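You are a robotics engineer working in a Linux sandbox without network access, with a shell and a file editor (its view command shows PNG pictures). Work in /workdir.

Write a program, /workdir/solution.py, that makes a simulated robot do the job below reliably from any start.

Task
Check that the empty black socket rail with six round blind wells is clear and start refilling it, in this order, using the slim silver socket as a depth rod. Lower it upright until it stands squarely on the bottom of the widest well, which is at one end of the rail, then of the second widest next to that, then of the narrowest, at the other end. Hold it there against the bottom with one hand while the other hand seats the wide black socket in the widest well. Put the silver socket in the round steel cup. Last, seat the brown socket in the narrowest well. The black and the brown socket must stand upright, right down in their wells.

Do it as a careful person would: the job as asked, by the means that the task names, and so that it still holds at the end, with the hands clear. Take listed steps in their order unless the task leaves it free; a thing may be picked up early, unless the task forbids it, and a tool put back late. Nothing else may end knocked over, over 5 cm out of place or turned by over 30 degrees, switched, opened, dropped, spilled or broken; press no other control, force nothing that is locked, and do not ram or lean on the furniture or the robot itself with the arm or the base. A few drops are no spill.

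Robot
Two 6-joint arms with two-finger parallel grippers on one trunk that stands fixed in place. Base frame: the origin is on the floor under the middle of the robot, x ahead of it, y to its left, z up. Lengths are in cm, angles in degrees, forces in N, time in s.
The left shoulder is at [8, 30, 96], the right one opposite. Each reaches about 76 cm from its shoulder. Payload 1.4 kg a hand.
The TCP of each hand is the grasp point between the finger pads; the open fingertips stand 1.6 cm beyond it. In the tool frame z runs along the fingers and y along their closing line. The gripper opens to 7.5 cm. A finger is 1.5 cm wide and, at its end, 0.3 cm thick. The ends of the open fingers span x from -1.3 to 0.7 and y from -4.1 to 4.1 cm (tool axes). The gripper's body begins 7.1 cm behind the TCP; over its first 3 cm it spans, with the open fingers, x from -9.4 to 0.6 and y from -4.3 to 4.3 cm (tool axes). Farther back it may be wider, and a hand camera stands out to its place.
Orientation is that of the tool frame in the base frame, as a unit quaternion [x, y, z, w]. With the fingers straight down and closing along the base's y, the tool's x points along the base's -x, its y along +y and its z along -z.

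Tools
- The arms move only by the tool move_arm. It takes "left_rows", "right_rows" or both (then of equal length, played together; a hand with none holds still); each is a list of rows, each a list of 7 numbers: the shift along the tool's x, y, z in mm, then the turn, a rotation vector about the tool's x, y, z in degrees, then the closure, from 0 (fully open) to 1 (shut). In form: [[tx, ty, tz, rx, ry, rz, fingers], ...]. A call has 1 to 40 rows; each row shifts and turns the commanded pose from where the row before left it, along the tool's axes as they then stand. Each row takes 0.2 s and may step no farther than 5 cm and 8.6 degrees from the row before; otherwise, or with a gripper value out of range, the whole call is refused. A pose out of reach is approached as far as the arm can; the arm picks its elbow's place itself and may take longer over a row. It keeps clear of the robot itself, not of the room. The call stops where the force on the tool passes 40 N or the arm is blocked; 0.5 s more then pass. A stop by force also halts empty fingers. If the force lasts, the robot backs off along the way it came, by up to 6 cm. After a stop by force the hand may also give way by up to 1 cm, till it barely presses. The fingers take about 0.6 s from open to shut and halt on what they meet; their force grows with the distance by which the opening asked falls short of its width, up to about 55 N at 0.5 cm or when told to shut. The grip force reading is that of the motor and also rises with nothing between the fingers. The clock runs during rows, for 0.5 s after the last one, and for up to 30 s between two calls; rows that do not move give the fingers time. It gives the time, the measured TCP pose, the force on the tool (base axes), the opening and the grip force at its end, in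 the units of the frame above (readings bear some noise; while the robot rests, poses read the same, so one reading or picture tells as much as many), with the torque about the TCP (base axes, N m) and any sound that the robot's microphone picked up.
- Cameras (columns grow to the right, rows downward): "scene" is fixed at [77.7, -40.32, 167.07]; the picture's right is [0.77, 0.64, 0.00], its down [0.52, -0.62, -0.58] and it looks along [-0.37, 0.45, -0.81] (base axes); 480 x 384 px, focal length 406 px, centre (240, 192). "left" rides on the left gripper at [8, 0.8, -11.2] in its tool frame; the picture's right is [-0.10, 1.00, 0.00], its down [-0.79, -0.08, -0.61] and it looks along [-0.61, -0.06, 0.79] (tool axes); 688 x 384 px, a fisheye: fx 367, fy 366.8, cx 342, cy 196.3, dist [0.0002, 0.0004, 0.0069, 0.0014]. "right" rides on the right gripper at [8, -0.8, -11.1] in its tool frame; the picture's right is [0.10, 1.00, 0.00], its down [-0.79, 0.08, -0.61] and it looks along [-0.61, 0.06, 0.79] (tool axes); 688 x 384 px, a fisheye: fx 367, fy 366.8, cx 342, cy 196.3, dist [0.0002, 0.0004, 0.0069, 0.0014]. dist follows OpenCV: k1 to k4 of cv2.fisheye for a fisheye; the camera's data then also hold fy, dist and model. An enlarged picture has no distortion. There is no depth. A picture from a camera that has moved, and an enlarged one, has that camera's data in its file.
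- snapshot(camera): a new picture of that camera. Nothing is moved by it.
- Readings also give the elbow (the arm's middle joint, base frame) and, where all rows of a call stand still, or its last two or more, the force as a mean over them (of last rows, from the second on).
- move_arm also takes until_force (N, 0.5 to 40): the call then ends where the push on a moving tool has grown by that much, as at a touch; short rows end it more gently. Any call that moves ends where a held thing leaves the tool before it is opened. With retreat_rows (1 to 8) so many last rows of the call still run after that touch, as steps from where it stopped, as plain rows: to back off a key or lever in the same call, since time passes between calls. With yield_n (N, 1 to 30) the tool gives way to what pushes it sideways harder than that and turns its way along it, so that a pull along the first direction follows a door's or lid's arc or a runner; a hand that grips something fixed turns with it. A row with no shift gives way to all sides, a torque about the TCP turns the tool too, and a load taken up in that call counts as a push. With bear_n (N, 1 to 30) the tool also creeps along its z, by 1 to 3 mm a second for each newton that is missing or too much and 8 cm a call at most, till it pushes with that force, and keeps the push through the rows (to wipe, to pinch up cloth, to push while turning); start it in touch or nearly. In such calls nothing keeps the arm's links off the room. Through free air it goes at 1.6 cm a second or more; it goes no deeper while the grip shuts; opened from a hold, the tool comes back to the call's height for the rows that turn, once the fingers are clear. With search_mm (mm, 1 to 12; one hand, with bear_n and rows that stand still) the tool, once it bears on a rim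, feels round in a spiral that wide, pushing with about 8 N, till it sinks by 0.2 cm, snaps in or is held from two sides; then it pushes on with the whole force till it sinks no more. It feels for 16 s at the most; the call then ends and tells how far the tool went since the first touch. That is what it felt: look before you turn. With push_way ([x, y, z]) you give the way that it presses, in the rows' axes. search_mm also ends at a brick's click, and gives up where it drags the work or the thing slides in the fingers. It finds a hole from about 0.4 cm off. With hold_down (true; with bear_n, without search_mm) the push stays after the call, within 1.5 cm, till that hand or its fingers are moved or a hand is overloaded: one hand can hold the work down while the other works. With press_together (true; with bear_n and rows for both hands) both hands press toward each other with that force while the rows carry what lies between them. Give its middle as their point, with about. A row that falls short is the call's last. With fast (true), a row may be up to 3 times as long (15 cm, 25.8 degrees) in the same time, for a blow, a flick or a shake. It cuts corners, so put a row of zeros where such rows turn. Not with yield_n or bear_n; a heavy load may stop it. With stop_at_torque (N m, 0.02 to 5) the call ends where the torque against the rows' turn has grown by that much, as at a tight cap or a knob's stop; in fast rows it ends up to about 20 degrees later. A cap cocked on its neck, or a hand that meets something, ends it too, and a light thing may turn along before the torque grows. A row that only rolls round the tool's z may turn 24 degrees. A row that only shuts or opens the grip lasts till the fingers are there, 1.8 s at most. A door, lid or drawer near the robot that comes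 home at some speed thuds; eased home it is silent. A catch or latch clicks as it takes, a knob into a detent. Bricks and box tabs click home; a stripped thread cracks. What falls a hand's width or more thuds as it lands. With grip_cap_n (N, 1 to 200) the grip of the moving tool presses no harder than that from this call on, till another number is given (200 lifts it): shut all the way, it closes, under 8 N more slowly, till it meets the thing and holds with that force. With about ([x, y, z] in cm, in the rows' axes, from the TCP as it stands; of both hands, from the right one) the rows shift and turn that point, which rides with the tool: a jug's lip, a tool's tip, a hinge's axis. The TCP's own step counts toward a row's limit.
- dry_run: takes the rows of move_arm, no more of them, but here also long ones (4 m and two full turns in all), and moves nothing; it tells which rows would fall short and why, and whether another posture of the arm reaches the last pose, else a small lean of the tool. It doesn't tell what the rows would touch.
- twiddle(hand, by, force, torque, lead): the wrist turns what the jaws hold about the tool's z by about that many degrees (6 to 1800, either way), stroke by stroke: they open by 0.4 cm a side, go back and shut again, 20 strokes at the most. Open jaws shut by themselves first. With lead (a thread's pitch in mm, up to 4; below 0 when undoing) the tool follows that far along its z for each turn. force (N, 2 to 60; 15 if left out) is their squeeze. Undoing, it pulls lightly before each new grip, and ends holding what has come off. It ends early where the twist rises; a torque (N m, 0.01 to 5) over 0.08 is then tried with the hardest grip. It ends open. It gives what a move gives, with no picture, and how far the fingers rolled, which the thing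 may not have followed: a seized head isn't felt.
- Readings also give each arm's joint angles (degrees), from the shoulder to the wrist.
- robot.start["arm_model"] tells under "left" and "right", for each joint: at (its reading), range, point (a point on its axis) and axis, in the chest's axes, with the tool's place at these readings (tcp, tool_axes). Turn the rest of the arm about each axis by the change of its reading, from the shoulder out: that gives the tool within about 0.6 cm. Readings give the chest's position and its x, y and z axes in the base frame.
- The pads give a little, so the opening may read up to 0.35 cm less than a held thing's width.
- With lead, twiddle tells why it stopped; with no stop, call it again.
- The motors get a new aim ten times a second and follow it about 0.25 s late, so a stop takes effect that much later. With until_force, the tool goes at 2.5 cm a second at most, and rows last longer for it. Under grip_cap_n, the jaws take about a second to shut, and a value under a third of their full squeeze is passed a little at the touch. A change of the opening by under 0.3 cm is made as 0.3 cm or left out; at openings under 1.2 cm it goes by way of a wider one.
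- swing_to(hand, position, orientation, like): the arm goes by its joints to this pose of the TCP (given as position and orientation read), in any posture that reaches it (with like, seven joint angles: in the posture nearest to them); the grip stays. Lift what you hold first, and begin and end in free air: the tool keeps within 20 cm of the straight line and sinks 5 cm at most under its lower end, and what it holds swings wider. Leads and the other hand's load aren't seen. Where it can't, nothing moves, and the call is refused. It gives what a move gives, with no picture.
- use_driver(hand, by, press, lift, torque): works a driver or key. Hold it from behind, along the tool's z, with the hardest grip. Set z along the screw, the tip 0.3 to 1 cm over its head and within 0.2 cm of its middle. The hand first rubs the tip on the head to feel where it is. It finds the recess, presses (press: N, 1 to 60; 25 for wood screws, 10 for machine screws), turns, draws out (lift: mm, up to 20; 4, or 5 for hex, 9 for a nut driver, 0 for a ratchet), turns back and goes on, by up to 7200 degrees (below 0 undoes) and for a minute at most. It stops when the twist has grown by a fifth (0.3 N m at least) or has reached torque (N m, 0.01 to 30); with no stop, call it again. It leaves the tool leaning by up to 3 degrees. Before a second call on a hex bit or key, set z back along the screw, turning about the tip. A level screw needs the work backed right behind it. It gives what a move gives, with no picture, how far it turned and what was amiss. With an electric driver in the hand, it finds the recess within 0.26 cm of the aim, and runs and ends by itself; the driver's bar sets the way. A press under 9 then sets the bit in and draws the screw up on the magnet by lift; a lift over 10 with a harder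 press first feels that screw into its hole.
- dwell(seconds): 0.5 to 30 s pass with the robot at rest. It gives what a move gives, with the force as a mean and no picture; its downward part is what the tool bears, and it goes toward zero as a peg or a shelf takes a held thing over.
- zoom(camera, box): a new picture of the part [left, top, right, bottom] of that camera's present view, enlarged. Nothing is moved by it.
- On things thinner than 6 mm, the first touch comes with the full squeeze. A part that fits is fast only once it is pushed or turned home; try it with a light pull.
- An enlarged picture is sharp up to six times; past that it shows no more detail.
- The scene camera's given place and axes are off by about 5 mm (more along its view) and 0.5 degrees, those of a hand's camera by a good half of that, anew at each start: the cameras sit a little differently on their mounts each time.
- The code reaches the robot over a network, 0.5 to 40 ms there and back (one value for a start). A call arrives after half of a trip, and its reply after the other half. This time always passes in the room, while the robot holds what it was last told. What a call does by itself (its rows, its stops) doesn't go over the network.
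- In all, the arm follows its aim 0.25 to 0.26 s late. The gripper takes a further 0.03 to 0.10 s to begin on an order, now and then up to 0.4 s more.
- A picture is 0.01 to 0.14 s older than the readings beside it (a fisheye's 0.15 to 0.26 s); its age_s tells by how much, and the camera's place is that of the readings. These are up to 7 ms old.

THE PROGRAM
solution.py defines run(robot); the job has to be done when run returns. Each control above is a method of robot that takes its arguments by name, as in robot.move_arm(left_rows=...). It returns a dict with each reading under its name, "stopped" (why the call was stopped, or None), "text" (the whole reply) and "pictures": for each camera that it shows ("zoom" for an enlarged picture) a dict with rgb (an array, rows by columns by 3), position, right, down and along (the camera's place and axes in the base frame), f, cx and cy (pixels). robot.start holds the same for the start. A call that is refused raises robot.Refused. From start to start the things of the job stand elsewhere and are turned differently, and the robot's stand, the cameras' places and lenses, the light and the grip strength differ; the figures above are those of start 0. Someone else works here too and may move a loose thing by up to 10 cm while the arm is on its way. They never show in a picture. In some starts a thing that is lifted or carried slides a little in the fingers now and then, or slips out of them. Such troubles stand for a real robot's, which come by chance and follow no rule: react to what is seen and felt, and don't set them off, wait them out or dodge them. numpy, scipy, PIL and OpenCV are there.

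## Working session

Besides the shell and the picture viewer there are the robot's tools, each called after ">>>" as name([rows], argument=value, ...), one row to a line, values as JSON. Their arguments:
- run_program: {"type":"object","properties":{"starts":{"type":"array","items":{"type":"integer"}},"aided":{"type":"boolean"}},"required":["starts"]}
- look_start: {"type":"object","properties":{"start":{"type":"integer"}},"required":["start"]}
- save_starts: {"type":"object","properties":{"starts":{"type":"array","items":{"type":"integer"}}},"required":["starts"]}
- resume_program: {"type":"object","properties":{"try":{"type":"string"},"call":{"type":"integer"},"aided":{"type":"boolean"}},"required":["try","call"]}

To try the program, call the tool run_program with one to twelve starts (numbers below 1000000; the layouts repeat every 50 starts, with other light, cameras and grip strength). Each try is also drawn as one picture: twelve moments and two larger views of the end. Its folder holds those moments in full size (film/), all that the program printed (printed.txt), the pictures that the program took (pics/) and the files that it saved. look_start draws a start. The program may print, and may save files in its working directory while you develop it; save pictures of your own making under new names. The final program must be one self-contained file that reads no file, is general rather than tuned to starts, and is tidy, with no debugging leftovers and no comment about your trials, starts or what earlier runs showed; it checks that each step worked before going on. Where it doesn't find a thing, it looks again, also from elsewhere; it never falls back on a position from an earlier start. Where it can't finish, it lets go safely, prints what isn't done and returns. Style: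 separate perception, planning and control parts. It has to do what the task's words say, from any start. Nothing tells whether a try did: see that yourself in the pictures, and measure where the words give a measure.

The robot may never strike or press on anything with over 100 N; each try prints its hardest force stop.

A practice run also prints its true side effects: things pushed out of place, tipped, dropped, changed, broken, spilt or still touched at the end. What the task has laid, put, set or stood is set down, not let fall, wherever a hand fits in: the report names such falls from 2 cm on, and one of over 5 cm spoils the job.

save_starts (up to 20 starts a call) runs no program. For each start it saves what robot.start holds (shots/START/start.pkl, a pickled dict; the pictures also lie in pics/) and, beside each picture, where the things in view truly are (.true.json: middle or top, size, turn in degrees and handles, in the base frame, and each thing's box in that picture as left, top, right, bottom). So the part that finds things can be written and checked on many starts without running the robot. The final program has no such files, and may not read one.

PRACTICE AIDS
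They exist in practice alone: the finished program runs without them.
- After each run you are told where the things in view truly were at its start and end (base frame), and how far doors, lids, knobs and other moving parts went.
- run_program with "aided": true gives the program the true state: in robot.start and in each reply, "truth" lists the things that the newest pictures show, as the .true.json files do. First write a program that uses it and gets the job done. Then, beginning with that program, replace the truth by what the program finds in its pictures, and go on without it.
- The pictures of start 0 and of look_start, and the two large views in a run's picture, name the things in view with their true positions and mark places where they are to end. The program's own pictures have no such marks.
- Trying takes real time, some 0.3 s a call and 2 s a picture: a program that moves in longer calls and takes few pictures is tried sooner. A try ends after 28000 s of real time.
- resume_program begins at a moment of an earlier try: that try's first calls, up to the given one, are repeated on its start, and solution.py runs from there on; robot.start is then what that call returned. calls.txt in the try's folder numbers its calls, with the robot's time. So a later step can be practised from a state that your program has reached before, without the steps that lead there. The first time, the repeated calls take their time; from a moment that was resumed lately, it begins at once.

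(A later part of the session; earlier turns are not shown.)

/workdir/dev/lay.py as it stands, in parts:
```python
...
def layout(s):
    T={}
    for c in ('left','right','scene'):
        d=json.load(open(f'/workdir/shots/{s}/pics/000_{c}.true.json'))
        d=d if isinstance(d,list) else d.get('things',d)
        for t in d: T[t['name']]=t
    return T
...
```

```bash
cd /workdir && cat src/70_hand.py src/80_job.py dev/trace.py dev/tl.py
```

```text
# ======================================================================
# Control: what one hand can do
# ======================================================================

class Hand:
    """An arm with its camera, and the socket that it holds."""

    CARRY = 7.0        # height over the bench at which a socket's foot is carried

    def __init__(self, robot, side, world):
        self.side, self.world = side, world
        self.arm = Arm(robot, side)
        self.camera = HandCamera(robot, side, self.arm.reading)
        self.planner = Planner(Reach(robot.start, side), world)
        self.held = self.grip = None     # the socket, and a Belief of it in the tool frame

    # ----- looking -----

    def view(self, points, margin, subject):
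        """A picture of `points`, with all that may hide `subject` marked."""
        tool = self.arm.pose
        view = self.camera.view(tool, points, margin)
        for part in FINGERS.parts(self.arm.width):
            view.block(tool @ part, 0)
        if self.held and self.held is not subject:
            view.block(tool @ self.grip.pose @ self.held.corners, 0)
        for shape, place in self.world.places.items():
            if shape is not subject and isinstance(shape, Socket):
                view.block(place @ shape.corners)
        return view

    def sight(self, shape, focus=None):
        """Correct the hand's pose by where a thing appears that stands at a known place."""
        place = self.world.places[shape]
        points = place @ shape.corners
        if focus is not None:
            points = place @ shape.tops
            points = points[np.linalg.norm(points - focus, axis=1) < 9]
            points = np.vstack([points, points - 2 * UP])
        radius = min(5.0, 0.6 + 3 * np.sqrt(np.trace(self.arm.cov[:3, :3]) / 3))
        belief = Belief(place, self.arm.cov, self.arm.pose.p)
        match = locate(self.view(points, radius, shape), shape, belief, radius)
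        if match.score < CONVINCING:
            raise Mishap(f"the {shape.name} is not where it was")
        self.arm.correct(place @ match.pose.inverse() @ self.arm.pose, match.cov)

    def feel_grip(self):
        if abs(self.arm.width - 2 * self.held.radius + 0.1) > 0.35:
            raise Mishap(f"the {self.held.name} is not in the {self.side} hand")

    def check_grip(self, floor=-np.inf):
        """See how the socket sits in the fingers now."""
        self.feel_grip()
        tool, frame = self.arm.pose, np.kron(np.eye(2), self.arm.pose.R)
        expected = tool @ self.grip.pose
        view = self.view(expected @ self.held.corners, 1.2, self.held)
        crept, slid = (locate(view, self.held, Belief(
            expected, frame @ (self.grip.cov + more) @ frame.T, tool @ PINCH), radius, floor)
            for more, radius in ((spread(0.02, 0.3), 0.3), (spread((0.4, 0.05, 0.4), (1, 9, 1)), 1.5)))
        match = slid if slid.merit > crept.merit + 0.04 else crept
        if match.score > 0.7 * CONVINCING:
            self.grip = Belief(tool.inverse() @ match.pose, frame.T @ match.cov @ frame, PINCH)
            self.arm.tip = self.grip.pose.p

    # ----- moving -----

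    def withdraw(self):
        """Go straight up until the fingers, and what they hold, are above all things."""
        wanting = BENCH + self.CARRY - (self.arm.pose @ self.arm.tip)[2]
        if wanting > 0.5:
            self.arm.rise(min(wanting, 3.5))
            self.arm.settle(standoff(self.arm.pose, max(0, wanting - 3.5)).shifted(0 * UP))

    def travel(self, goal):
        self.withdraw()
        self.arm.settle(goal, across=1.0, height=1.0, degrees=5)

    def park(self, swing=0):
        """Fold the arm back, turned `swing` degrees away from the other one."""
        base = self.planner.reach.base
        heading = swing * np.sign(base[1])
        self.travel(Pose(base * LEVEL + yaw(heading) @ (23, 0, BENCH + 17), tool_axes(heading, 25)))

    # ----- handling -----

    def fetch(self, socket, errands):
        """Take up a standing socket in a way that suits the berths in `errands`."""
        if self.held is socket:
            return
        grasp = self.planner.grasp(socket, errands)[1]
        if grasp is None:
            raise Mishap(f"the {self.side} hand has no way to take the {socket.name}")
        self.arm.cov = self.arm.cov + spread((1, 1, 0.3), 0.5)
        self.travel(standoff(grasp, 9))
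        if not self.camera.checked:
            self.arm.open(FINGERS.OPEN)
            self.camera.check_mount()
        self.sight(socket)
        self.arm.open(2 * socket.radius + PLAY)
        for height in (5, 2.6):
            self.arm.settle(standoff(grasp, height), across=0.25)
            self.sight(socket)
        for height in (0.8, 0, 0):
            self.arm.settle(standoff(grasp, height), across=0.1, height=0.2, degrees=1.5)
            self.sight(socket)
        if np.linalg.norm(self.arm.miss(grasp)[0]) > 0.5:
            raise Mishap(f"the {self.side} hand did not get round the {socket.name}")
        self.arm.open(0)
        place = self.world.places.pop(socket)
        self.held = socket
        self.grip = Belief(self.arm.pose.inverse() @ place, spread(0.15, 2.5), PINCH)
        self.arm.tip = self.grip.pose.p
        self.feel_grip()
        self.arm.rise(2.5)
        self.check_grip()

    def approach(self, berths, landmark, rim):
        """Bring the held socket over the best of `berths`, to just above height `rim`."""
        _, berth, slant = self.planner.delivery(self.held, self.grip.pose, berths)
        if berth is None:
            raise Mishap(f"the {self.side} hand can't bring the {self.held.name} to its place")

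        def goal(height):
            """The tool pose with the socket's foot at this height over the bench."""
            pose = self.planner.holding(self.grip.pose, berth, slant)
            return standoff(pose, BENCH + height - berth.foot[2])

        self.arm.cov = self.arm.cov + spread((0.7, 0.7, 0.2), 0.5)
        self.travel(goal(max(self.CARRY, rim + 3)))
        for height in (None, rim + 2.2):
            if height:
                self.arm.settle(goal(height), across=0.25)
            if landmark:
                self.sight(landmark, berth.foot if landmark is RAIL else None)
            self.check_grip()
        return berth, goal

    def lower_into(self, well, press):
        """Lower the held socket into a well until it, or the fingers, bear on the rail."""
        socket = self.held
        berth, goal = self.approach(self.planner.in_well(well), RAIL, RAIL.RIM)
        room = RAIL.WELLS[well][1] - socket.radius
        outward = self.planner.reach.outward(berth.foot)
        depth = RAIL.RIM - RAIL.FLOOR
        for nudge in (0, 0, 0.15, -0.15, 0.3, -0.3):
            for _ in range(3):
                above = goal(RAIL.RIM + 0.8).shifted(nudge * outward)
                self.arm.settle(above, across=0.35 * room, height=0.3, degrees=1.2, tries=6)
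                self.sight(RAIL, berth.foot)
                self.check_grip()
                shift, swing = self.arm.miss(goal(RAIL.RIM + 0.8).shifted(nudge * outward))
                if np.hypot(*shift[:2]) < 0.5 * room and np.degrees(np.linalg.norm(swing)) < 2:
                    break
            bottom = goal(RAIL.FLOOR).shifted(nudge * outward)
            height = self.arm.sink(bottom, 1.2, depth - 0.7)
            if height < depth - 0.7:
                height = self.arm.sink(bottom, press, -1.0)
                self.feel_grip()
                return height
            self.arm.ease()
        raise Mishap(f"the {socket.name} does not go into its well")

    def release(self):
        """Let go of the socket where it stands."""
        self.arm.ease()
        socket, place = self.held, self.arm.pose @ self.grip.pose
        self.held, self.arm.tip = None, PINCH
        self.arm.open(2 * socket.radius + 1.2)
        return place

    def sound(self, well, press=0.6):
        """Stand the silver socket on the bottom of a well and stay there, pressing lightly."""
        height = self.lower_into(well, press)
        self.arm.wait(1.5)
        if abs(height) > 0.6:
            raise Mishap("the silver socket did not reach the bottom of the well")

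    def seat(self, well):
        socket = self.held
        self.lower_into(well, 0.5)
        self.release()
        self.world.seated[socket] = well
        self.world.put(socket, Pose(self.world.bottom(well)))
        self.withdraw()

    def stand(self, spot):
        """Stand the held socket on the bench."""
        socket = self.held
        berth, goal = self.approach([Berth(spot, 0, 0, 0)], None, 0)
        self.arm.sink(goal(0), 0.6, -2.5)
        self.world.put(socket, Pose(self.release().p * LEVEL + BENCH * UP))
        self.arm.rise(3)
        self.withdraw()

    def put_in_cup(self):
        berth, goal = self.approach(self.planner.in_cup(), CUP, CUP.RIM)
        self.arm.settle(goal(CUP.RIM + 0.5), across=0.2)
        self.sight(CUP)
        self.arm.settle(goal(berth.foot[2] - BENCH + 1.5), across=0.2)
        self.arm.sink(goal(berth.foot[2] - BENCH), 0.6, 0.1 if berth.drop else -1.5)
        self.release()
        self.withdraw()


# ======================================================================
# The job
# ======================================================================

class Job:
    def __init__(self, robot):
        self.robot, self.world = robot, World()
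        self.hands = [Hand(robot, side, self.world) for side in ("left", "right")]

    def survey(self, shapes):
        view = scene_view(self.robot)
        self.world.clutter = clutter(view)
        for shape in shapes:
            place = find(view, shape, spread(0.8, 0.6))
            if place is None:
                raise Mishap(f"the {shape.name} is not to be seen")
            self.world.put(shape, place)

    def prepare(self):
        for hand in self.hands:
            hand.arm.rise(11)
            hand.park()
            hand.camera.check_mount()
        self.survey([RAIL, CUP, BLACK, BROWN, SILVER])

    def work(self):
        self.prepare()
        filler, holder = self.hands
        spot = self.world.places[SILVER].p
        filler.fetch(SILVER, [filler.planner.in_well(well) for well in (WIDEST, SECOND)])
        filler.sound(WIDEST)
        filler.sound(SECOND)
        filler.stand(spot)
        filler.park()
        holder.fetch(SILVER, [holder.planner.in_well(NARROWEST), holder.planner.in_cup()])
        holder.sound(NARROWEST, 1.2)
        filler.fetch(BLACK, [filler.planner.in_well(WIDEST)])
        filler.seat(WIDEST)
        filler.park()
        holder.put_in_cup()
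        holder.fetch(BROWN, [holder.planner.in_well(NARROWEST)])
        holder.seat(NARROWEST)
        holder.park()


def run(robot):
    Job(robot).work()


# ---------------- development tracing (not part of the final program) ----------------
import pickle as _pk, traceback as _tb
np.set_printoptions(suppress=True, precision=2, linewidth=200)
_N = {'silver socket': 'deep socket', 'black socket': 'impact socket', 'brown socket': 'wrench socket', 'socket rail': 'socket rail', 'steel cup': 'steel parts cup'}
_S = dict(n=0, truth={}, fits=[], moves=[], out=[], t=0)
def _p(*a): _S['out'].append(' '.join(str(x) for x in a))
class _Rob:
    def __init__(s, r): s._r = r; s.start = r.start; s.Refused = r.Refused; s._t(r.start)
    def _t(s, o):
        for t in o.get('truth') or []: _S['truth'][t['name']] = t
    def __getattr__(s, name):
        def f(**kw):
            o = getattr(s._r, name)(**kw); _S['n'] += 1; s._t(o); _S['t'] = o.get('time', _S['t'])
            if name != 'zoom': _S['moves'].append((_S['n'], name, kw, {k: v for k, v in o.items() if k not in ('pictures', 'text', 'truth')}))
            if o.get('stopped') or 'thud' in o.get('text', ''): _p('  !!', _S['n'], o.get('stopped'), o['text'][-200:] if 'thud' in o['text'] else '')
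            return o
        return f
def _true(shape):
    t = _S['truth'].get(_N[shape.name])
    return (np.array(t['centre']), t['tilt']) if t else (np.full(3, np.nan), -1)
_loc = locate
def locate(view, shape, belief, radius, floor=-np.inf):
    m = _loc(view, shape, belief, radius, floor); _S['m'] = m; _S.setdefault('ms', []).append(m); _S['v'] = view; _S['b'] = (belief, radius, floor); return m
def _keep(kind, hand, shape, pose):
    v = _S['v']; b, r, fl = _S['b']
    _S['fits'].append(dict(n=_S['n'], kind=kind, side=hand.side, shape=getattr(shape, 'name', 'fingers'), cam=(v.pose.p, v.pose.R), f=v.f, c=v.centre + .5, jpg=cv2.imencode('.png', v.rgb)[1],
        blocked=cv2.imencode('.png', np.clip(v.blocked_beyond * 4, 0, 255).astype(np.uint8))[1], belief=(b.pose.p, b.pose.R, b.cov, b.pivot), radius=r, floor=fl, pose=(pose.p, pose.R), truth=dict(_S['truth'])))
def _wrap(cls, name, after=None, before=None):
    g = getattr(cls, name)
    def f(self, *a, **k):
        pre = before(self, *a, **k) if before else None
        r = 'EXC'
        try: r = g(self, *a, **k); return r
        finally:
            if after: after(self, pre, r, *a, **k)
    setattr(cls, name, f)
def _sight(h, pre, r, shape, *a):
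    m = _S['m']; _keep('sight', h, shape, m.pose); d = h.arm.pose
    _p(f'  {_S["n"]:3d} sight {h.side[0]} {shape.name[:6]} sc {m.score:.2f} sh {m.share:.2f} ppc {_S["v"].pixels_per_cm(m.pose.p):3.0f} tipz {(d @ h.arm.tip)[2]:.2f} d', d.p - pre.p, np.degrees(turn_vector(d.R @ pre.R.T)).round(1), 'err', d.p - h.arm.reading.p, np.degrees(turn_vector(h.arm.error.R)).round(1), 'FAIL' if r == 'EXC' else '')
_wrap(Hand, 'sight', _sight, lambda h, *a: h.arm.pose)
def _grip(h, pre, r, *a, **k):
    if r == 'EXC': return
    a_, b_ = _S['ms'][-2:]; g = h.grip.pose; s = h.arm.pose @ g; _keep('grip', h, h.held, s); c, t = _true(h.held); e = s @ (h.held.height / 2 * UP) - c
    if RAIL in h.world.places:
        rel = h.world.places[RAIL]; tr = _S['truth']['socket rail']; Tr = Pose(np.array(tr['centre']) - 1.1 * UP, yaw(tr['yaw'] + 180)); e = Tr @ rel.inverse() @ s @ (h.held.height / 2 * UP) - c
    o = h.planner.reach.outward(s.p); e = np.array([e @ o, e @ np.cross(UP, o), e[2]])
    _p(f'  {_S["n"]:3d} grip  {h.side[0]} {h.held.name[:6]} sc {a_.score:.2f}/{b_.score:.2f} mer {a_.merit:.2f}/{b_.merit:.2f} sh {a_.share:.2f} w {h.arm.width} foot', g.p, 'd', g.p - pre.p, f'{degrees_between(g.axis, pre.axis):.1f} lean {s.lean:.1f} true {t} est-true', e)
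_wrap(Hand, 'check_grip', _grip, lambda h, *a, **k: h.grip.pose)
_wrap(HandCamera, 'check_mount', lambda c, pre, r: (_keep('mount', c, FINGERS, _S['m'].pose), _p('  mount', c.side, f'{_S["m"].score:.2f}', _S['m'].pose.p)))
_wrap(Arm, 'settle', lambda a, pre, r, goal, *x, **k: _p(f'  {_S["n"]:3d} settle {a.side[0]} {_S["n"] - pre} calls {r}', a.miss(goal)[0], f'{np.degrees(np.linalg.norm(a.miss(goal)[1])):.1f}') if r is not True or _S['n'] - pre > 3 else 0, lambda *a, **k: _S['n'])
_wrap(Arm, 'sink', lambda a, pre, r, goal, *x: _p(f'  {_S["n"]:3d} sink {a.side[0]} {_S["n"] - pre} calls pressed {a.pressed:.2f} miss', a.miss(goal)[0], f'{np.degrees(np.linalg.norm(a.miss(goal)[1])):.1f}'), lambda *a, **k: _S['n'])
_wrap(Planner, 'grasp', lambda p, pre, r, s, *a: _p('  plan', s.name, r if r == 'EXC' or r[1] is None else f'cost {r[0]:.2f} tilt {degrees_between(r[1].axis, -UP):.0f} slant {np.degrees(np.arctan2(*r[1].axis[1::-1])) - p.reach.bearing(r[1].p):.0f}'))
for _m in ('fetch', 'sound', 'seat', 'stand', 'put_in_cup'):
    def _end(h, pre, r, *a, _m=_m, **k):
        s = h.held or pre or SILVER
        if _S['truth'] and r != 'EXC': h.arm.robot.zoom(camera='scene', box=[0, 0, 480, 384])
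        _p(f'{_S["n"]:3d} END {_m} {h.side} t={_S["t"]}', s.name, *_true(s), 'EXC' if r == 'EXC' else '')
    _wrap(Hand, _m, _end, lambda h, *a, **k: h.held)
_fnd = find
def find(view, shape, *a, **k):
    _S['ms'] = []; r = _fnd(view, shape, *a, **k); ms = sorted(_S['ms'], key=lambda m: -m.merit)
    other = [m for m in ms if np.linalg.norm(m.pose.p - ms[0].pose.p) > 2.5 or (shape is RAIL and m.pose.gap(ms[0].pose)[1] > 30)]
    _p(f'  {_S["n"]:3d} find', shape.name, r.p if r else None, 'true', _true(shape)[0], f'sc {ms[0].score:.2f} sh {ms[0].share:.2f}' if ms else '', f'next {other[0].score:.2f}' if other else '')
    if _S.get('lastv') is not view: _S['lastv'] = view; _S['fits'].append(dict(n=_S['n'], kind='survey', cam=(view.pose.p, view.pose.R), f=view.f, c=view.centre + .5, jpg=cv2.imencode('.png', view.rgb)[1], truth=dict(_S['truth'])))
    return r
_run = run
def run(robot):
    try: _run(_Rob(robot))
    except Exception: _p(_tb.format_exc()); print(_tb.format_exc()[-300:])
    open('trace.txt', 'w').write('\n'.join(_S['out']) + '\n'); _pk.dump(dict(fits=_S['fits'], moves=_S['moves']), open('trace.pkl', 'wb'))
import sys,pickle,time,glob; sys.path.insert(0,'/workdir/dev'); from prog import *
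np.set_printoptions(suppress=True,precision=2,linewidth=200)
N={'silver socket':'deep socket','black socket':'impact socket','brown socket':'wrench socket','socket rail':'socket rail','steel cup':'steel parts cup'}
SH={s.name:s for s in (SILVER,BLACK,BROWN,RAIL,CUP)}
def fits(run): return pickle.load(open(run+'/trace.pkl','rb'))['fits']
def mkview(f):
    v=View(dict(rgb=cv2.imdecode(f['jpg'],1),f=f['f'],cx=f['c'][0],cy=f['c'][1]),Pose(*f['cam']))
    if 'blocked' in f: b=cv2.imdecode(f['blocked'],0).astype(np.float32); v.blocked_beyond=np.where(b==255,np.inf,b/4).astype(np.float32)
    return v
def mkbelief(f): p,R,c,pv=f['belief']; return Belief(Pose(p,R),c,pv)
def truepose(f,name=None):
    t=f['truth'][N[name or f['shape']]]; return Pose([*t['centre'][:2],86],yaw(t['yaw']+180))
def draw(v,shape,pose,size=400,g=.6,flip=True,floor=-np.inf,pad=1.15):
    u=v.contour(shape,pose).pixels; u=np.clip(u,0,v.size); m=(u.min(0)+u.max(0))/2; w=(u.max(0)-u.min(0)).max()/2*pad+5; k=size/2/w; u=v.contour(shape,pose,floor).pixels
    im=cv2.warpAffine((255*(v.rgb/255)**g).astype(np.uint8),np.float32([[k,0,size/2-k*m[0]],[0,k,size/2-k*m[1]]]),(size,size),flags=cv2.INTER_CUBIC)
    for x in ((u-m)*k+size/2): cv2.circle(im,tuple((x*16).round().astype(int)),14,(0,255,0),-1,cv2.LINE_AA,4)
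    return np.ascontiguousarray(im[::-1,::-1] if flip else im)
def sheet(ims,n,f='/workdir/dev/a.png'):
    ims=list(ims)+[ims[0]*0]*(-len(ims)%n); cv2.imwrite(f,np.vstack([np.hstack(ims[i:i+n]) for i in range(0,len(ims),n)])[...,::-1])
```

```bash
cd /workdir && rm dev/F.pkl dev/G.pkl && cat dev/lay.py dev/t_plan.py dev/x1.py && python3 - <<'E'
import sys; sys.path.insert(0,'dev')
from lay import *
import numpy as np
for s in range(40):
    L=layout(s)
    print(s, {k[:6]:(np.round(v['centre'][:2]).astype(int).tolist() if isinstance(v,dict) else v) for k,v in L.items()} if isinstance(L,dict) else L)
E
```

```text
import json,glob,numpy as np
def layout(s):
    T={}
    for c in ('left','right','scene'):
        d=json.load(open(f'/workdir/shots/{s}/pics/000_{c}.true.json'))
        d=d if isinstance(d,list) else d.get('things',d)
        for t in d: T[t['name']]=t
    return T
if __name__=='__main__':
    print(json.dumps(layout(0))[:2500])
    need=lambda r:np.interp(r+1,[45,52,59,63.5,65.5,67.5,69.5,71,74],[0,15,30,40,45,50,55,60,70])
    for s in range(40):
        T=layout(s); g=lambda n:np.array(T[n]['centre'][:2]) if n in T else np.full(2,np.nan)
        c=g('socket rail'); u=np.array([.5,.866]); L=lambda p:need(np.linalg.norm(p-[6,30])); R=lambda p:need(np.linalg.norm(p-[6,-30]))
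        print(s,c,'L0 %2.0f L1 %2.0f Lsil %2.0f Lblk %2.0f| R0 %2.0f R1 %2.0f R5 %2.0f Rsil %2.0f Rbr %2.0f Rcup %2.0f| L5 %2.0f Lbr %2.0f'%(L(c+8*u),L(c+4.3*u),L(g('deep socket')),L(g('impact socket')),R(c+8*u),R(c+4.3*u),R(c-8.5*u),R(g('deep socket')),R(g('wrench socket')),need(np.linalg.norm(g('steel parts cup')-[6,-30])-3),L(c-8.5*u),L(g('wrench socket'))),*[(g(n)-c).round().astype(int) for n in ('deep socket','impact socket','wrench socket')])
import sys,pickle,time; sys.path.insert(0,'dev'); from prog import *; from lay import layout; import kin
np.set_printoptions(suppress=True,precision=2,linewidth=170)
N={SILVER:'deep socket',BLACK:'impact socket',BROWN:'wrench socket',RAIL:'socket rail',CUP:'steel parts cup'}
for s in range(40):
    st=pickle.load(open(f'shots/{s}/start.pkl','rb')); T=layout(s); w=World()
    for k,n in N.items(): w.put(k,Pose([*T[n]['centre'][:2],86],yaw(60)))
    L,R=[Planner(Reach(st,h),w) for h in('left','right')]; t0=time.time(); out=[]
    for P,sock,er in ((L,SILVER,[L.in_well(0),L.in_well(1)]),(R,SILVER,[R.in_well(5),R.in_cup()]),(L,BLACK,[L.in_well(0)]),(R,BROWN,[R.in_well(5)])):
        c,g=P.grasp(sock,er)
        if g is None: out.append('NONE'); continue
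        d=P.delivery(sock,g.inverse()@w.places[sock],er[-1])
        out.append(f'{c:4.1f} t{degrees_between(g.axis,-UP):2.0f} s{np.degrees(np.arctan2(*g.axis[1::-1]))-P.reach.bearing(g.p):3.0f}'+(f' (near {np.linalg.norm((d[1].foot-w.places[CUP].p)[:2]):.1f} lean {d[1].lean} drop {d[1].drop})' if len(er[-1])>1 else ''))
    print(s,' | '.join(out),f'{time.time()-t0:.1f}s')
print([round(R.reach.slack(Pose([6+r,-30,90],tool_axes(0,t))),2) for t,r in((25,50),(25,55),(50,66),(0,44))])
def _run(robot):
    job = Job(robot); w = job.world
    for hand in job.hands:
        hand.arm.rise(11); hand.park(); hand.camera.check_mount()
    for sh in (RAIL, CUP, BLACK, BROWN, SILVER):
        t = _S['truth'][_N[sh.name]]; w.put(sh, Pose([*t['centre'][:2], 86], yaw(60)))
    def grab(h):
        g = _S['n']
        for sh, pl in w.places.items():
            P = pl @ sh.corners; loc = (h.arm.pose @ h.camera.mount).inverse() @ P; a = np.degrees(np.arctan2(loc[:, :2], loc[:, 2:])).mean(0)
            if abs(a[0]) > 42 or not -30 < a[1] < 22: continue
            v = h.view(P, 1.5, sh)
            if v.contour(sh, pl, 0).share < .4: continue
            _S['v'] = v; _S['b'] = (Belief(pl, h.arm.cov, h.arm.pose.p), 1, 0); _keep(f'group{g}', h, sh, pl)
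    for h, things in zip(job.hands, ((BLACK, SILVER, 0), (BROWN, SILVER, 5))):
        for th in things:
            p = w.places[th].p + th.height * UP if isinstance(th, Socket) else w.bottom(th) + 3.5 * UP
            for tilt, sl in ((27, 0), (46, -15), (38, 20)):
                R = tool_axes(h.planner.reach.bearing(p) + sl, tilt); g = Pose(p - R @ PINCH, R)
                while h.planner.reach.slack(g.shifted(3 * UP)) < 1: g = g.shifted(-h.planner.reach.outward(p))
                h.arm.cov = h.arm.cov + spread((1, 1, .3), .5)
                try:
                    h.travel(standoff(g, 7)); h.sight(th if isinstance(th, Socket) else RAIL)
                    if tilt == 27: grab(h)
                    h.arm.settle(standoff(g, 1.5 if tilt < 40 else 2.5)); h.sight(th if isinstance(th, Socket) else RAIL); grab(h); h.arm.settle(standoff(g, 7))
                except Mishap as e: _p(e); h.arm.forget()
        h.park()Traceback (most recent call last):
  File "<stdin>", line 6, in <module>
KeyError: 'centre'
```

```bash
cd /workdir && cut -c1-190 runs/012_start0/trace.txt | head -120; cat runs/012_start0/printed.txt | head -30; ls runs/012_start0
```

```text
  mount left 1.01 [ 0.06  0.09 -0.33]
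  mount right 0.98 [0.1  0.03 0.05]
   18 find socket rail [57.45 -0.08 86.  ] true [58.   0.  87.1] sc 0.85 sh 1.00 next 0.60
   18 find steel cup [ 68.41 -20.13  86.  ] true [ 68.9 -20.3  88.5] sc 0.76 sh 1.00 next 0.26
   18 find black socket [51.59 23.5  86.  ] true [52.3 23.8 87.5] sc 0.68 sh 1.00 next 0.38
   18 find brown socket [43.1  -3.28 86.  ] true [43.5 -3.1 88. ] sc 0.69 sh 1.00 next 0.43
   18 find silver socket [45.77  3.   86.  ] true [46.3  3.2 88.5] sc 0.69 sh 1.00 next 0.41
  plan silver socket cost 0.47 tilt 39 slant 0
   20 sight l silver sc 0.87 sh 1.00 ppc  49 tipz 98.82 d [-0.76  0.3  -0.35] [-0.1  1.2 -0.1] err [-0.76  0.3  -0.35] [ 0.6  1.  -0.4] 
   23 sight l silver sc 0.82 sh 1.00 ppc  93 tipz 94.86 d [ 0.03 -0.03  0.  ] [-0.1  0.   0. ] err [-0.72  0.27 -0.37] [ 0.7  1.  -0.5] 
   26 sight l silver sc 0.83 sh 1.00 ppc  85 tipz 92.65 d [-0.   -0.03  0.03] [-0.1 -0.2  0.2] err [-0.72  0.25 -0.33] [ 0.5  0.8 -0.6] 
   30 sight l silver sc 0.77 sh 1.00 ppc  85 tipz 90.50 d [ 0.03 -0.03 -0.04] [-0.1 -0.2 -0. ] err [-0.69  0.22 -0.37] [ 0.5  0.6 -0.6] 
   34 sight l silver sc 0.75 sh 1.00 ppc  89 tipz 89.95 d [-0.03 -0.09  0.01] [-0.1 -0.   0.2] err [-0.73  0.13 -0.36] [ 0.4  0.5 -0.8] 
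   35 sight l silver sc 0.75 sh 1.00 ppc  96 tipz 89.95 d [0.01 0.02 0.  ] [ 0.  -0.  -1.9] err [-0.72  0.15 -0.36] [1.6 0.5 0.7] 
   39 grip  l silver sc 0.78/0.78 mer 0.65/0.65 sh 0.84 w 1.37 foot [2.6  0.   4.27] d [-0.02 -0.03  0.03] 0.1 lean 0.2 true 0 est-true [0.09 0.07 0.1 ]
 40 END fetch left t=43.7 silver socket [46.2  3.2 90.7] 0 
   45 sight l socket sc 0.72 sh 0.76 ppc  32 tipz 92.78 d [ 0.11 -0.02 -0.21] [-0.1  1.3  1.1] err [-0.62 -0.04 -0.57] [ 1.4  1.7 -0.5] 
   46 grip  l silver sc 0.75/0.75 mer 0.63/0.63 sh 0.84 w 1.39 foot [2.61 0.01 4.26] d [ 0.01  0.01 -0.01] 0.1 lean 1.4 true 0 est-true [ 0.21  0.02 -0.22]
   48 sight l socket sc 0.66 sh 0.61 ppc  45 tipz 90.88 d [-0.11  0.09  0.16] [0.2 0.2 0.2] err [-0.72  0.06 -0.42] [ 1.2  2.  -0.6] 
   49 grip  l silver sc 0.75/0.75 mer 0.62/0.63 sh 0.84 w 1.39 foot [2.61 0.01 4.25] d [ 0.  0. -0.] 0.0 lean 0.3 true 1 est-true [ 0.06  0.06 -0.02]
   51 sight l socket sc 0.72 sh 0.59 ppc  44 tipz 88.86 d [-0.08 -0.01  0.03] [0.2 0.1 0.3] err [-0.8   0.07 -0.4 ] [ 0.9  2.2 -0.7] 
   52 grip  l silver sc 0.78/0.79 mer 0.66/0.66 sh 0.84 w 1.39 foot [2.6  0.01 4.27] d [-0.01  0.    0.01] 0.1 lean 0.3 true 1 est-true [ 0.01 -0.03 -0.04]
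   56 sink l 4 calls pressed 0.00 miss [ 0.06  0.03 -0.28] 0.6
   59 sink l 3 calls pressed 0.65 miss [-0.38  0.19 -0.01] 0.8
 61 END sound left t=64.0 silver socket [62.3  6.8 88.9] 2 
   68 sight l socket sc 0.78 sh 0.90 ppc  28 tipz 92.37 d [-0.04  0.17 -0.08] [ 0.2 -0.3  1.2] err [-0.83  0.28 -0.47] [-0.1  2.  -1.4] 
   69 grip  l silver sc 0.73/0.73 mer 0.61/0.62 sh 0.84 w 1.39 foot [2.61 0.02 4.26] d [ 0.01  0.01 -0.01] 0.2 lean 0.9 true 1 est-true [-0.03  0.03 -0.03]
   73 sight l socket sc 0.76 sh 0.84 ppc  33 tipz 90.13 d [-0.01 -0.03  0.02] [0.2 0.  0.2] err [-0.83  0.27 -0.46] [-0.4  2.1 -1.4] 
   74 grip  l silver sc 0.75/0.76 mer 0.63/0.63 sh 0.84 w 1.39 foot [2.61 0.02 4.26] d [-0. -0.  0.] 0.0 lean 0.1 true 1 est-true [-0.02 -0.01  0.03]
   78 sight l socket sc 0.75 sh 0.80 ppc  34 tipz 89.04 d [-0.04 -0.08 -0.01] [ 0.   0.  -0.2] err [-0.87  0.19 -0.47] [-0.2  2.1 -1.3] 
   79 grip  l silver sc 0.80/0.80 mer 0.67/0.67 sh 0.84 w 1.39 foot [2.6  0.01 4.27] d [-0.01 -0.    0.01] 0.2 lean 0.1 true 2 est-true [ 0.02  0.02 -0.06]
   83 sink l 4 calls pressed 0.00 miss [ 0.01  0.01 -0.97] 0.2
   88 sink l 5 calls pressed 0.61 miss [-0.35  0.19  0.04] 1.1
 90 END sound left t=92.5 silver socket [60.6  3.6 88.9] 3 
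   95 grip  l silver sc 0.75/0.75 mer 0.63/0.63 sh 0.84 w 1.39 foot [2.6  0.01 4.27] d [-0. -0.  0.] 0.0 lean 1.2 true 0 est-true [-0.01  0.38 -0.02]
   98 grip  l silver sc 0.76/0.76 mer 0.63/0.63 sh 0.83 w 1.37 foot [2.6  0.02 4.28] d [-0.  0.  0.] 0.1 lean 1.0 true 2 est-true [-0.02  0.25 -0.14]
  107 sink l 9 calls pressed 0.65 miss [-0.4   0.27  0.12] 1.1
112 END stand left t=117.1 silver socket [46.9  2.7 88.5] 0 
  plan silver socket cost 0.72 tilt 48 slant 0
  115 sight r silver sc 0.75 sh 1.00 ppc  50 tipz 97.70 d [-0.52 -1.32 -1.21] [ 0.2  3.6 -0.2] err [-0.52 -1.32 -1.21] [-1.4  2.6  1.9] 
  118 sight r silver sc 0.76 sh 0.80 ppc 106 tipz 95.01 d [-0.17  0.26 -0.  ] [ 0.   0.1 -1.5] err [-0.58 -1.08 -1.24] [-0.4  2.7  2.9] 
  121 sight r silver sc 0.73 sh 1.00 ppc  95 tipz 92.58 d [-0.14  0.29 -0.03] [-0.   0.1 -2. ] err [-0.68 -0.81 -1.27] [1.2 2.9 4.2] 
  124 sight r silver sc 0.77 sh 1.00 ppc  85 tipz 90.63 d [0.01 0.04 0.01] [ 0. -0.  0.] err [-0.65 -0.8  -1.25] [1.1 2.9 4.2] 
  127 sight r silver sc 0.72 sh 1.00 ppc  92 tipz 89.94 d [0.01 0.03 0.02] [-0.   0.1 -0. ] err [-0.65 -0.77 -1.23] [1.1 3.  4.3] 
  128 sight r silver sc 0.71 sh 1.00 ppc  97 tipz 89.94 d [ 0. -0.  0.] [-0.   0.   0.1] err [-0.64 -0.77 -1.22] [1.  3.  4.3] 
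  132 grip  r silver sc 0.73/0.73 mer 0.57/0.58 sh 0.79 w 1.37 foot [3.01 0.02 3.86] d [-0.04 -0.02  0.07] 0.6 lean 0.8 true 0 est-true [0.38 0.16 0.1 ]
133 END fetch right t=140.1 silver socket [47.   2.8 91.1] 0 
  137 sight r socket sc 0.86 sh 1.00 ppc  30 tipz 93.15 d [ 0.25 -0.01 -0.09] [-0.1  0.6  2.5] err [-0.55 -0.61 -1.32] [-1.   3.5  2.8] 
  138 grip  r silver sc 0.76/0.77 mer 0.60/0.60 sh 0.79 w 1.37 foot [3.01 0.03 3.86] d [ 0.    0.   -0.01] 0.0 lean 0.3 true 0 est-true [-0.03  0.02 -0.04]
  141 sight r socket sc 0.78 sh 0.99 ppc  45 tipz 90.32 d [ 0.19 -0.25  0.1 ] [ 0.   0.1 -0.2] err [-0.38 -0.84 -1.22] [-0.9  3.6  2.9] 
  142 grip  r silver sc 0.83/0.83 mer 0.65/0.66 sh 0.79 w 1.37 foot [3.02 0.02 3.84] d [ 0.   -0.01 -0.01] 0.1 lean 0.1 true 1 est-true [ 0.01  0.03 -0.07]
  144 sight r socket sc 0.71 sh 0.92 ppc  48 tipz 89.10 d [-0.02 -0.02  0.  ] [ 0.1  0.1 -0. ] err [-0.4  -0.85 -1.22] [-1.   3.7  3. ] 
  145 grip  r silver sc 0.81/0.82 mer 0.63/0.64 sh 0.79 w 1.37 foot [3.02 0.01 3.84] d [ 0.01 -0.01  0.  ] 0.2 lean 0.2 true 1 est-true [-0.   -0.05 -0.01]
  150 sink r 5 calls pressed 0.00 miss [-0.05 -0.05 -0.99] 0.1
  157 sink r 7 calls pressed 1.37 miss [-0.59 -0.36  0.09] 1.6
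159 END sound right t=165.7 silver socket [54.4 -6.8 88.9] 2 
  plan black socket cost 0.45 tilt 39 slant 0
  161 sight l black  sc 0.69 sh 1.00 ppc  47 tipz 97.23 d [ 0.39 -0.16 -0.08] [-0.5 -1.  -0. ] err [-0.5  -0.26 -0.55] [ 0.1  1.1 -1.5] 
  166 sight l black  sc 0.64 sh 1.00 ppc  88 tipz 92.84 d [ 0.01  0.   -0.  ] [-0.2 -0.2 -0. ] err [-0.5  -0.25 -0.54] [ 0.2  0.9 -1.5] 
  169 sight l black  sc 0.62 sh 1.00 ppc  95 tipz 90.86 d [0.01 0.04 0.09] [-0.  -0.1 -0.2] err [-0.48 -0.21 -0.45] [ 0.3  0.8 -1.4] 
  171 sight l black  sc 0.66 sh 1.00 ppc 101 tipz 88.73 d [0.01 0.06 0.07] [-0.1 -0.1 -0.1] err [-0.47 -0.14 -0.37] [ 0.4  0.7 -1.4] 
  174 sight l black  sc 0.61 sh 1.00 ppc 111 tipz 88.07 d [ 0.01 -0.04  0.02] [-0.  -0.1  0. ] err [-0.47 -0.18 -0.36] [ 0.4  0.6 -1.4] 
  175 sight l black  sc 0.60 sh 1.00 ppc 121 tipz 88.07 d [-0.  0. -0.] [-0.  -0.  -0.1] err [-0.47 -0.18 -0.36] [ 0.5  0.5 -1.4] 
  179 grip  l black  sc 0.65/0.65 mer 0.47/0.50 sh 0.78 w 3.1 foot [1.27 0.05 2.98] d [-0.25 -0.    0.25] 0.8 lean 1.0 true 1 est-true [0.86 0.21 0.05]
180 END fetch left t=184.6 black socket [52.5 23.7 90.1] 1 
  185 sight l socket sc 0.78 sh 0.85 ppc  28 tipz 93.02 d [-0.82  0.25 -0.  ] [0.8 1.2 0.4] err [-1.33  0.18 -0.36] [-0.   1.9 -1.5] 
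  186 grip  l black  sc 0.62/0.62 mer 0.49/0.49 sh 0.79 w 3.1 foot [1.28 0.05 2.97] d [ 0.    0.   -0.01] 0.0 lean 1.4 true 1 est-true [-0.31 -0.04  0.13]
  191 settle l 5 calls True [-0.03  0.06 -0.04] 0.4
  192 sight l socket sc 0.74 sh 0.66 ppc  41 tipz 90.37 d [-0.11 -0.1  -0.08] [0.3 0.2 0.1] err [-1.42  0.1  -0.46] [-0.3  2.2 -1.4] 
  193 grip  l black  sc 0.63/0.65 mer 0.49/0.50 sh 0.78 w 3.1 foot [1.28 0.05 2.97] d [ 0. -0.  0.] 0.0 lean 0.7 true 1 est-true [-0.37 -0.06  0.07]
  197 settle l 4 calls True [ 0.04 -0.05  0.22] 0.4
  198 sight l socket sc 0.67 sh 0.57 ppc  43 tipz 88.79 d [-0.07 -0.12  0.  ] [ 0.   0.  -0.2] err [-1.49 -0.03 -0.46] [-0.2  2.3 -1.3] 
  199 grip  l black  sc 0.48/0.58 mer 0.38/0.45 sh 0.79 w 3.1 foot [1.45 0.03 2.74] d [ 0.17 -0.02 -0.24] 1.2 lean 1.5 true 1 est-true [-0.59  0.02  0.17]
  203 sight l socket sc 0.68 sh 0.56 ppc  44 tipz 88.85 d [-0.03 -0.02 -0.02] [ 0.   0.1 -0. ] err [-1.51 -0.05 -0.51] [-0.2  2.4 -1.3] 
  204 grip  l black  sc 0.58/0.58 mer 0.45/0.45 sh 0.78 w 3.1 foot [1.45 0.03 2.74] d [-0.   -0.    0.01] 0.0 lean 0.5 true 2 est-true [-0.49  0.04  0.14]
  211 sink l 7 calls pressed 1.25 miss [-0.31  0.04 -1.78] 1.2
  218 settle l 6 calls False [ 0.07 -0.05  0.16] 0.2
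  219 sight l socket sc 0.68 sh 0.57 ppc  41 tipz 88.91 d [0.07 0.12 0.07] [ 0.  -0.  -0.1] err [-1.44  0.07 -0.46] [-0.1  2.4 -1.2] 
  220 grip  l black  sc 0.60/0.61 mer 0.47/0.47 sh 0.78 w 3.1 foot [1.44 0.03 2.75] d [-0.  0.  0.] 0.1 lean 0.1 true 2 est-true [-0.53 -0.01  0.11]
  223 sight l socket sc 0.68 sh 0.54 ppc  45 tipz 88.94 d [ 0.05  0.15 -0.  ] [ 0. -0.  0.] err [-1.39  0.21 -0.46] [-0.2  2.4 -1.3] 
  224 grip  l black  sc 0.59/0.59 mer 0.46/0.46 sh 0.78 w 3.1 foot [1.44 0.03 2.75] d [-0.  0.  0.] 0.0 lean 0.1 true 2 est-true [-0.52  0.05  0.14]
  228 sight l socket sc 0.67 sh 0.55 ppc  45 tipz 88.93 d [ 0.    0.02 -0.  ] [-0.1  0.   0.1] err [-1.38  0.23 -0.46] [-0.1  2.3 -1.4] 
  229 grip  l black  sc 0.59/0.59 mer 0.46/0.46 sh 0.78 w 3.1 foot [1.44 0.03 2.75] d [-0. -0.  0.] 0.0 lean 0.2 true 2 est-true [-0.52 -0.04  0.13]
  236 sink l 7 calls pressed 1.31 miss [-0.35  0.23 -1.75] 0.6
  240 sight l socket sc 0.68 sh 0.58 ppc  42 tipz 88.93 d [-0.07 -0.04 -0.01] [-0.1 -0.   0.2] err [-1.46  0.2  -0.45] [-0.2  2.3 -1.6] 
  241 grip  l black  sc 0.59/0.59 mer 0.46/0.46 sh 0.78 w 3.1 foot [1.44 0.03 2.75] d [-0. -0.  0.] 0.0 lean 0.8 true 2 est-true [-0.34 -0.02  0.13]
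  246 settle l 5 calls True [ 0.04 -0.03  0.23] 0.9
  247 sight l socket sc 0.68 sh 0.57 ppc  43 tipz 88.74 d [-0.08 -0.03 -0.06] [ 0.1  0.1 -0. ] err [-1.54  0.18 -0.51] [-0.2  2.4 -1.5] 
  248 grip  l black  sc 0.57/0.57 mer 0.44/0.44 sh 0.78 w 3.1 foot [1.44 0.03 2.75] d [ 0.  0. -0.] 0.0 lean 1.0 true 1 est-true [-0.39  0.04  0.14]
  252 settle l 4 calls True [-0.05  0.01  0.09] 0.3
  253 sight l socket sc 0.69 sh 0.56 ppc  44 tipz 88.90 d [-0.01 -0.07 -0.02] [ 0.1 -0.  -0.1] err [-1.55  0.11 -0.54] [-0.2  2.4 -1.3] 
  254 grip  l black  sc 0.60/0.59 mer 0.46/0.46 sh 0.78 w 3.1 foot [1.44 0.03 2.75] d [-0. -0.  0.] 0.1 lean 0.3 true 2 est-true [-0.55 -0.03  0.1 ]
  260 sink l 6 calls pressed 1.27 miss [-0.05  0.04 -1.83] 0.6
  265 settle l 4 calls True [-0.01  0.   -0.03] 0.2
  266 sight l socket sc 0.70 sh 0.60 ppc  41 tipz 89.10 d [-0.04 -0.09  0.06] [-0.1  0.1 -0.2] err [-1.59  0.01 -0.48] [-0.   2.4 -1.3] 
  267 grip  l black  sc 0.60/0.60 mer 0.46/0.46 sh 0.78 w 3.1 foot [1.44 0.03 2.75] d [ 0. -0.  0.] 0.1 lean 0.3 true 2 est-true [-0.5  -0.01  0.1 ]
  271 sight l socket sc 0.68 sh 0.54 ppc  46 tipz 89.10 d [-0.02 -0.05  0.01] [ 0.  0. -0.] err [-1.61 -0.04 -0.47] [-0.   2.4 -1.3] 
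  272 grip  l black  sc 0.61/0.61 mer 0.47/0.47 sh 0.78 w 3.1 foot [1.44 0.03 2.75] d [ 0.  0. -0.] 0.0 lean 0.3 true 2 est-true [-0.55  0.11  0.1 ]
  277 sink l 5 calls pressed 1.31 miss [-0.36  0.25 -1.81] 1.0
  284 settle l 6 calls False [ 0.07 -0.06  0.23] 0.4
  285 sight l socket sc 0.69 sh 0.61 ppc  41 tipz 88.80 d [-0.03 -0.02  0.02] [-0. -0. -0.] err [-1.63 -0.06 -0.45] [ 0.   2.4 -1.3] 
  286 grip  l black  sc 0.59/0.60 mer 0.46/0.47 sh 0.78 w 3.1 foot [1.44 0.03 2.75] d [ 0.  0. -0.] 0.1 lean 0.3 true 2 est-true [-0.58  0.03  0.1 ]
  290 sight l socket sc 0.69 sh 0.59 ppc  43 tipz 89.27 d [ 0.01 -0.01 -0.01] [-0.  0.  0.] err [-1.62 -0.07 -0.47] [ 0.   2.4 -1.3] 
  291 grip  l black  sc 0.60/0.60 mer 0.46/0.46 sh 0.78 w 3.1 foot [1.44 0.03 2.75] d [-0.  0.  0.] 0.0 lean 0.1 true 2 est-true [-0.55  0.09  0.07]
  298 sink l 7 calls pressed 1.30 miss [-0.39  0.18 -1.79] 0.6
  305 settle l 6 calls True [-0.02 -0.03 -0.14] 0.2
  306 sight l socket sc 0.71 sh 0.61 ppc  41 tipz 89.11 d [-0.03  0.02 -0.03] [-0.1 -0.  -0.1] err [-1.65 -0.05 -0.5 ] [ 0.1  2.4 -1.2] 
  307 grip  l black  sc 0.60/0.60 mer 0.47/0.47 sh 0.78 w 3.1 foot [1.44 0.03 2.75] d [ 0.  0. -0.] 0.1 lean 0.1 true 2 est-true [-0.65  0.04  0.11]
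  313 sink l 6 calls pressed 1.30 miss [-0.33  0.13 -1.8 ] 1.1
314 END seat left t=313.3 black socket [63.2  6.9 90.6] 3 EXC
Traceback (most recent call last):
  File "solution.py", line 1129, in run
    try: _run(_Rob(robot))
         ~~~~^^^^^^^^^^^^^
  File "solution.py", line 1059, in run
    Job(robot).work()
    ~~~~~~~~~~~~~~~^^
  File "solution.py", line 1050, in work
    filler.seat(WIDEST)
    ~~~~~~~~~~~^^^^^^^^
  File "solution.py", line 988, in seat
    self.lower_into(well, 0.5)
    ~~~~~~~~~~~~~~~^^^^^^^^^^^
  File "solution.py", line 969, in lower_into
    raise Mishap(f"the {socket.name} does not go into its well")
<run_path>.Mishap: the black socket does not go into its well

calls.txt
film
film.png
pics
printed.txt
solution.py
trace.pkl
trace.txt
```

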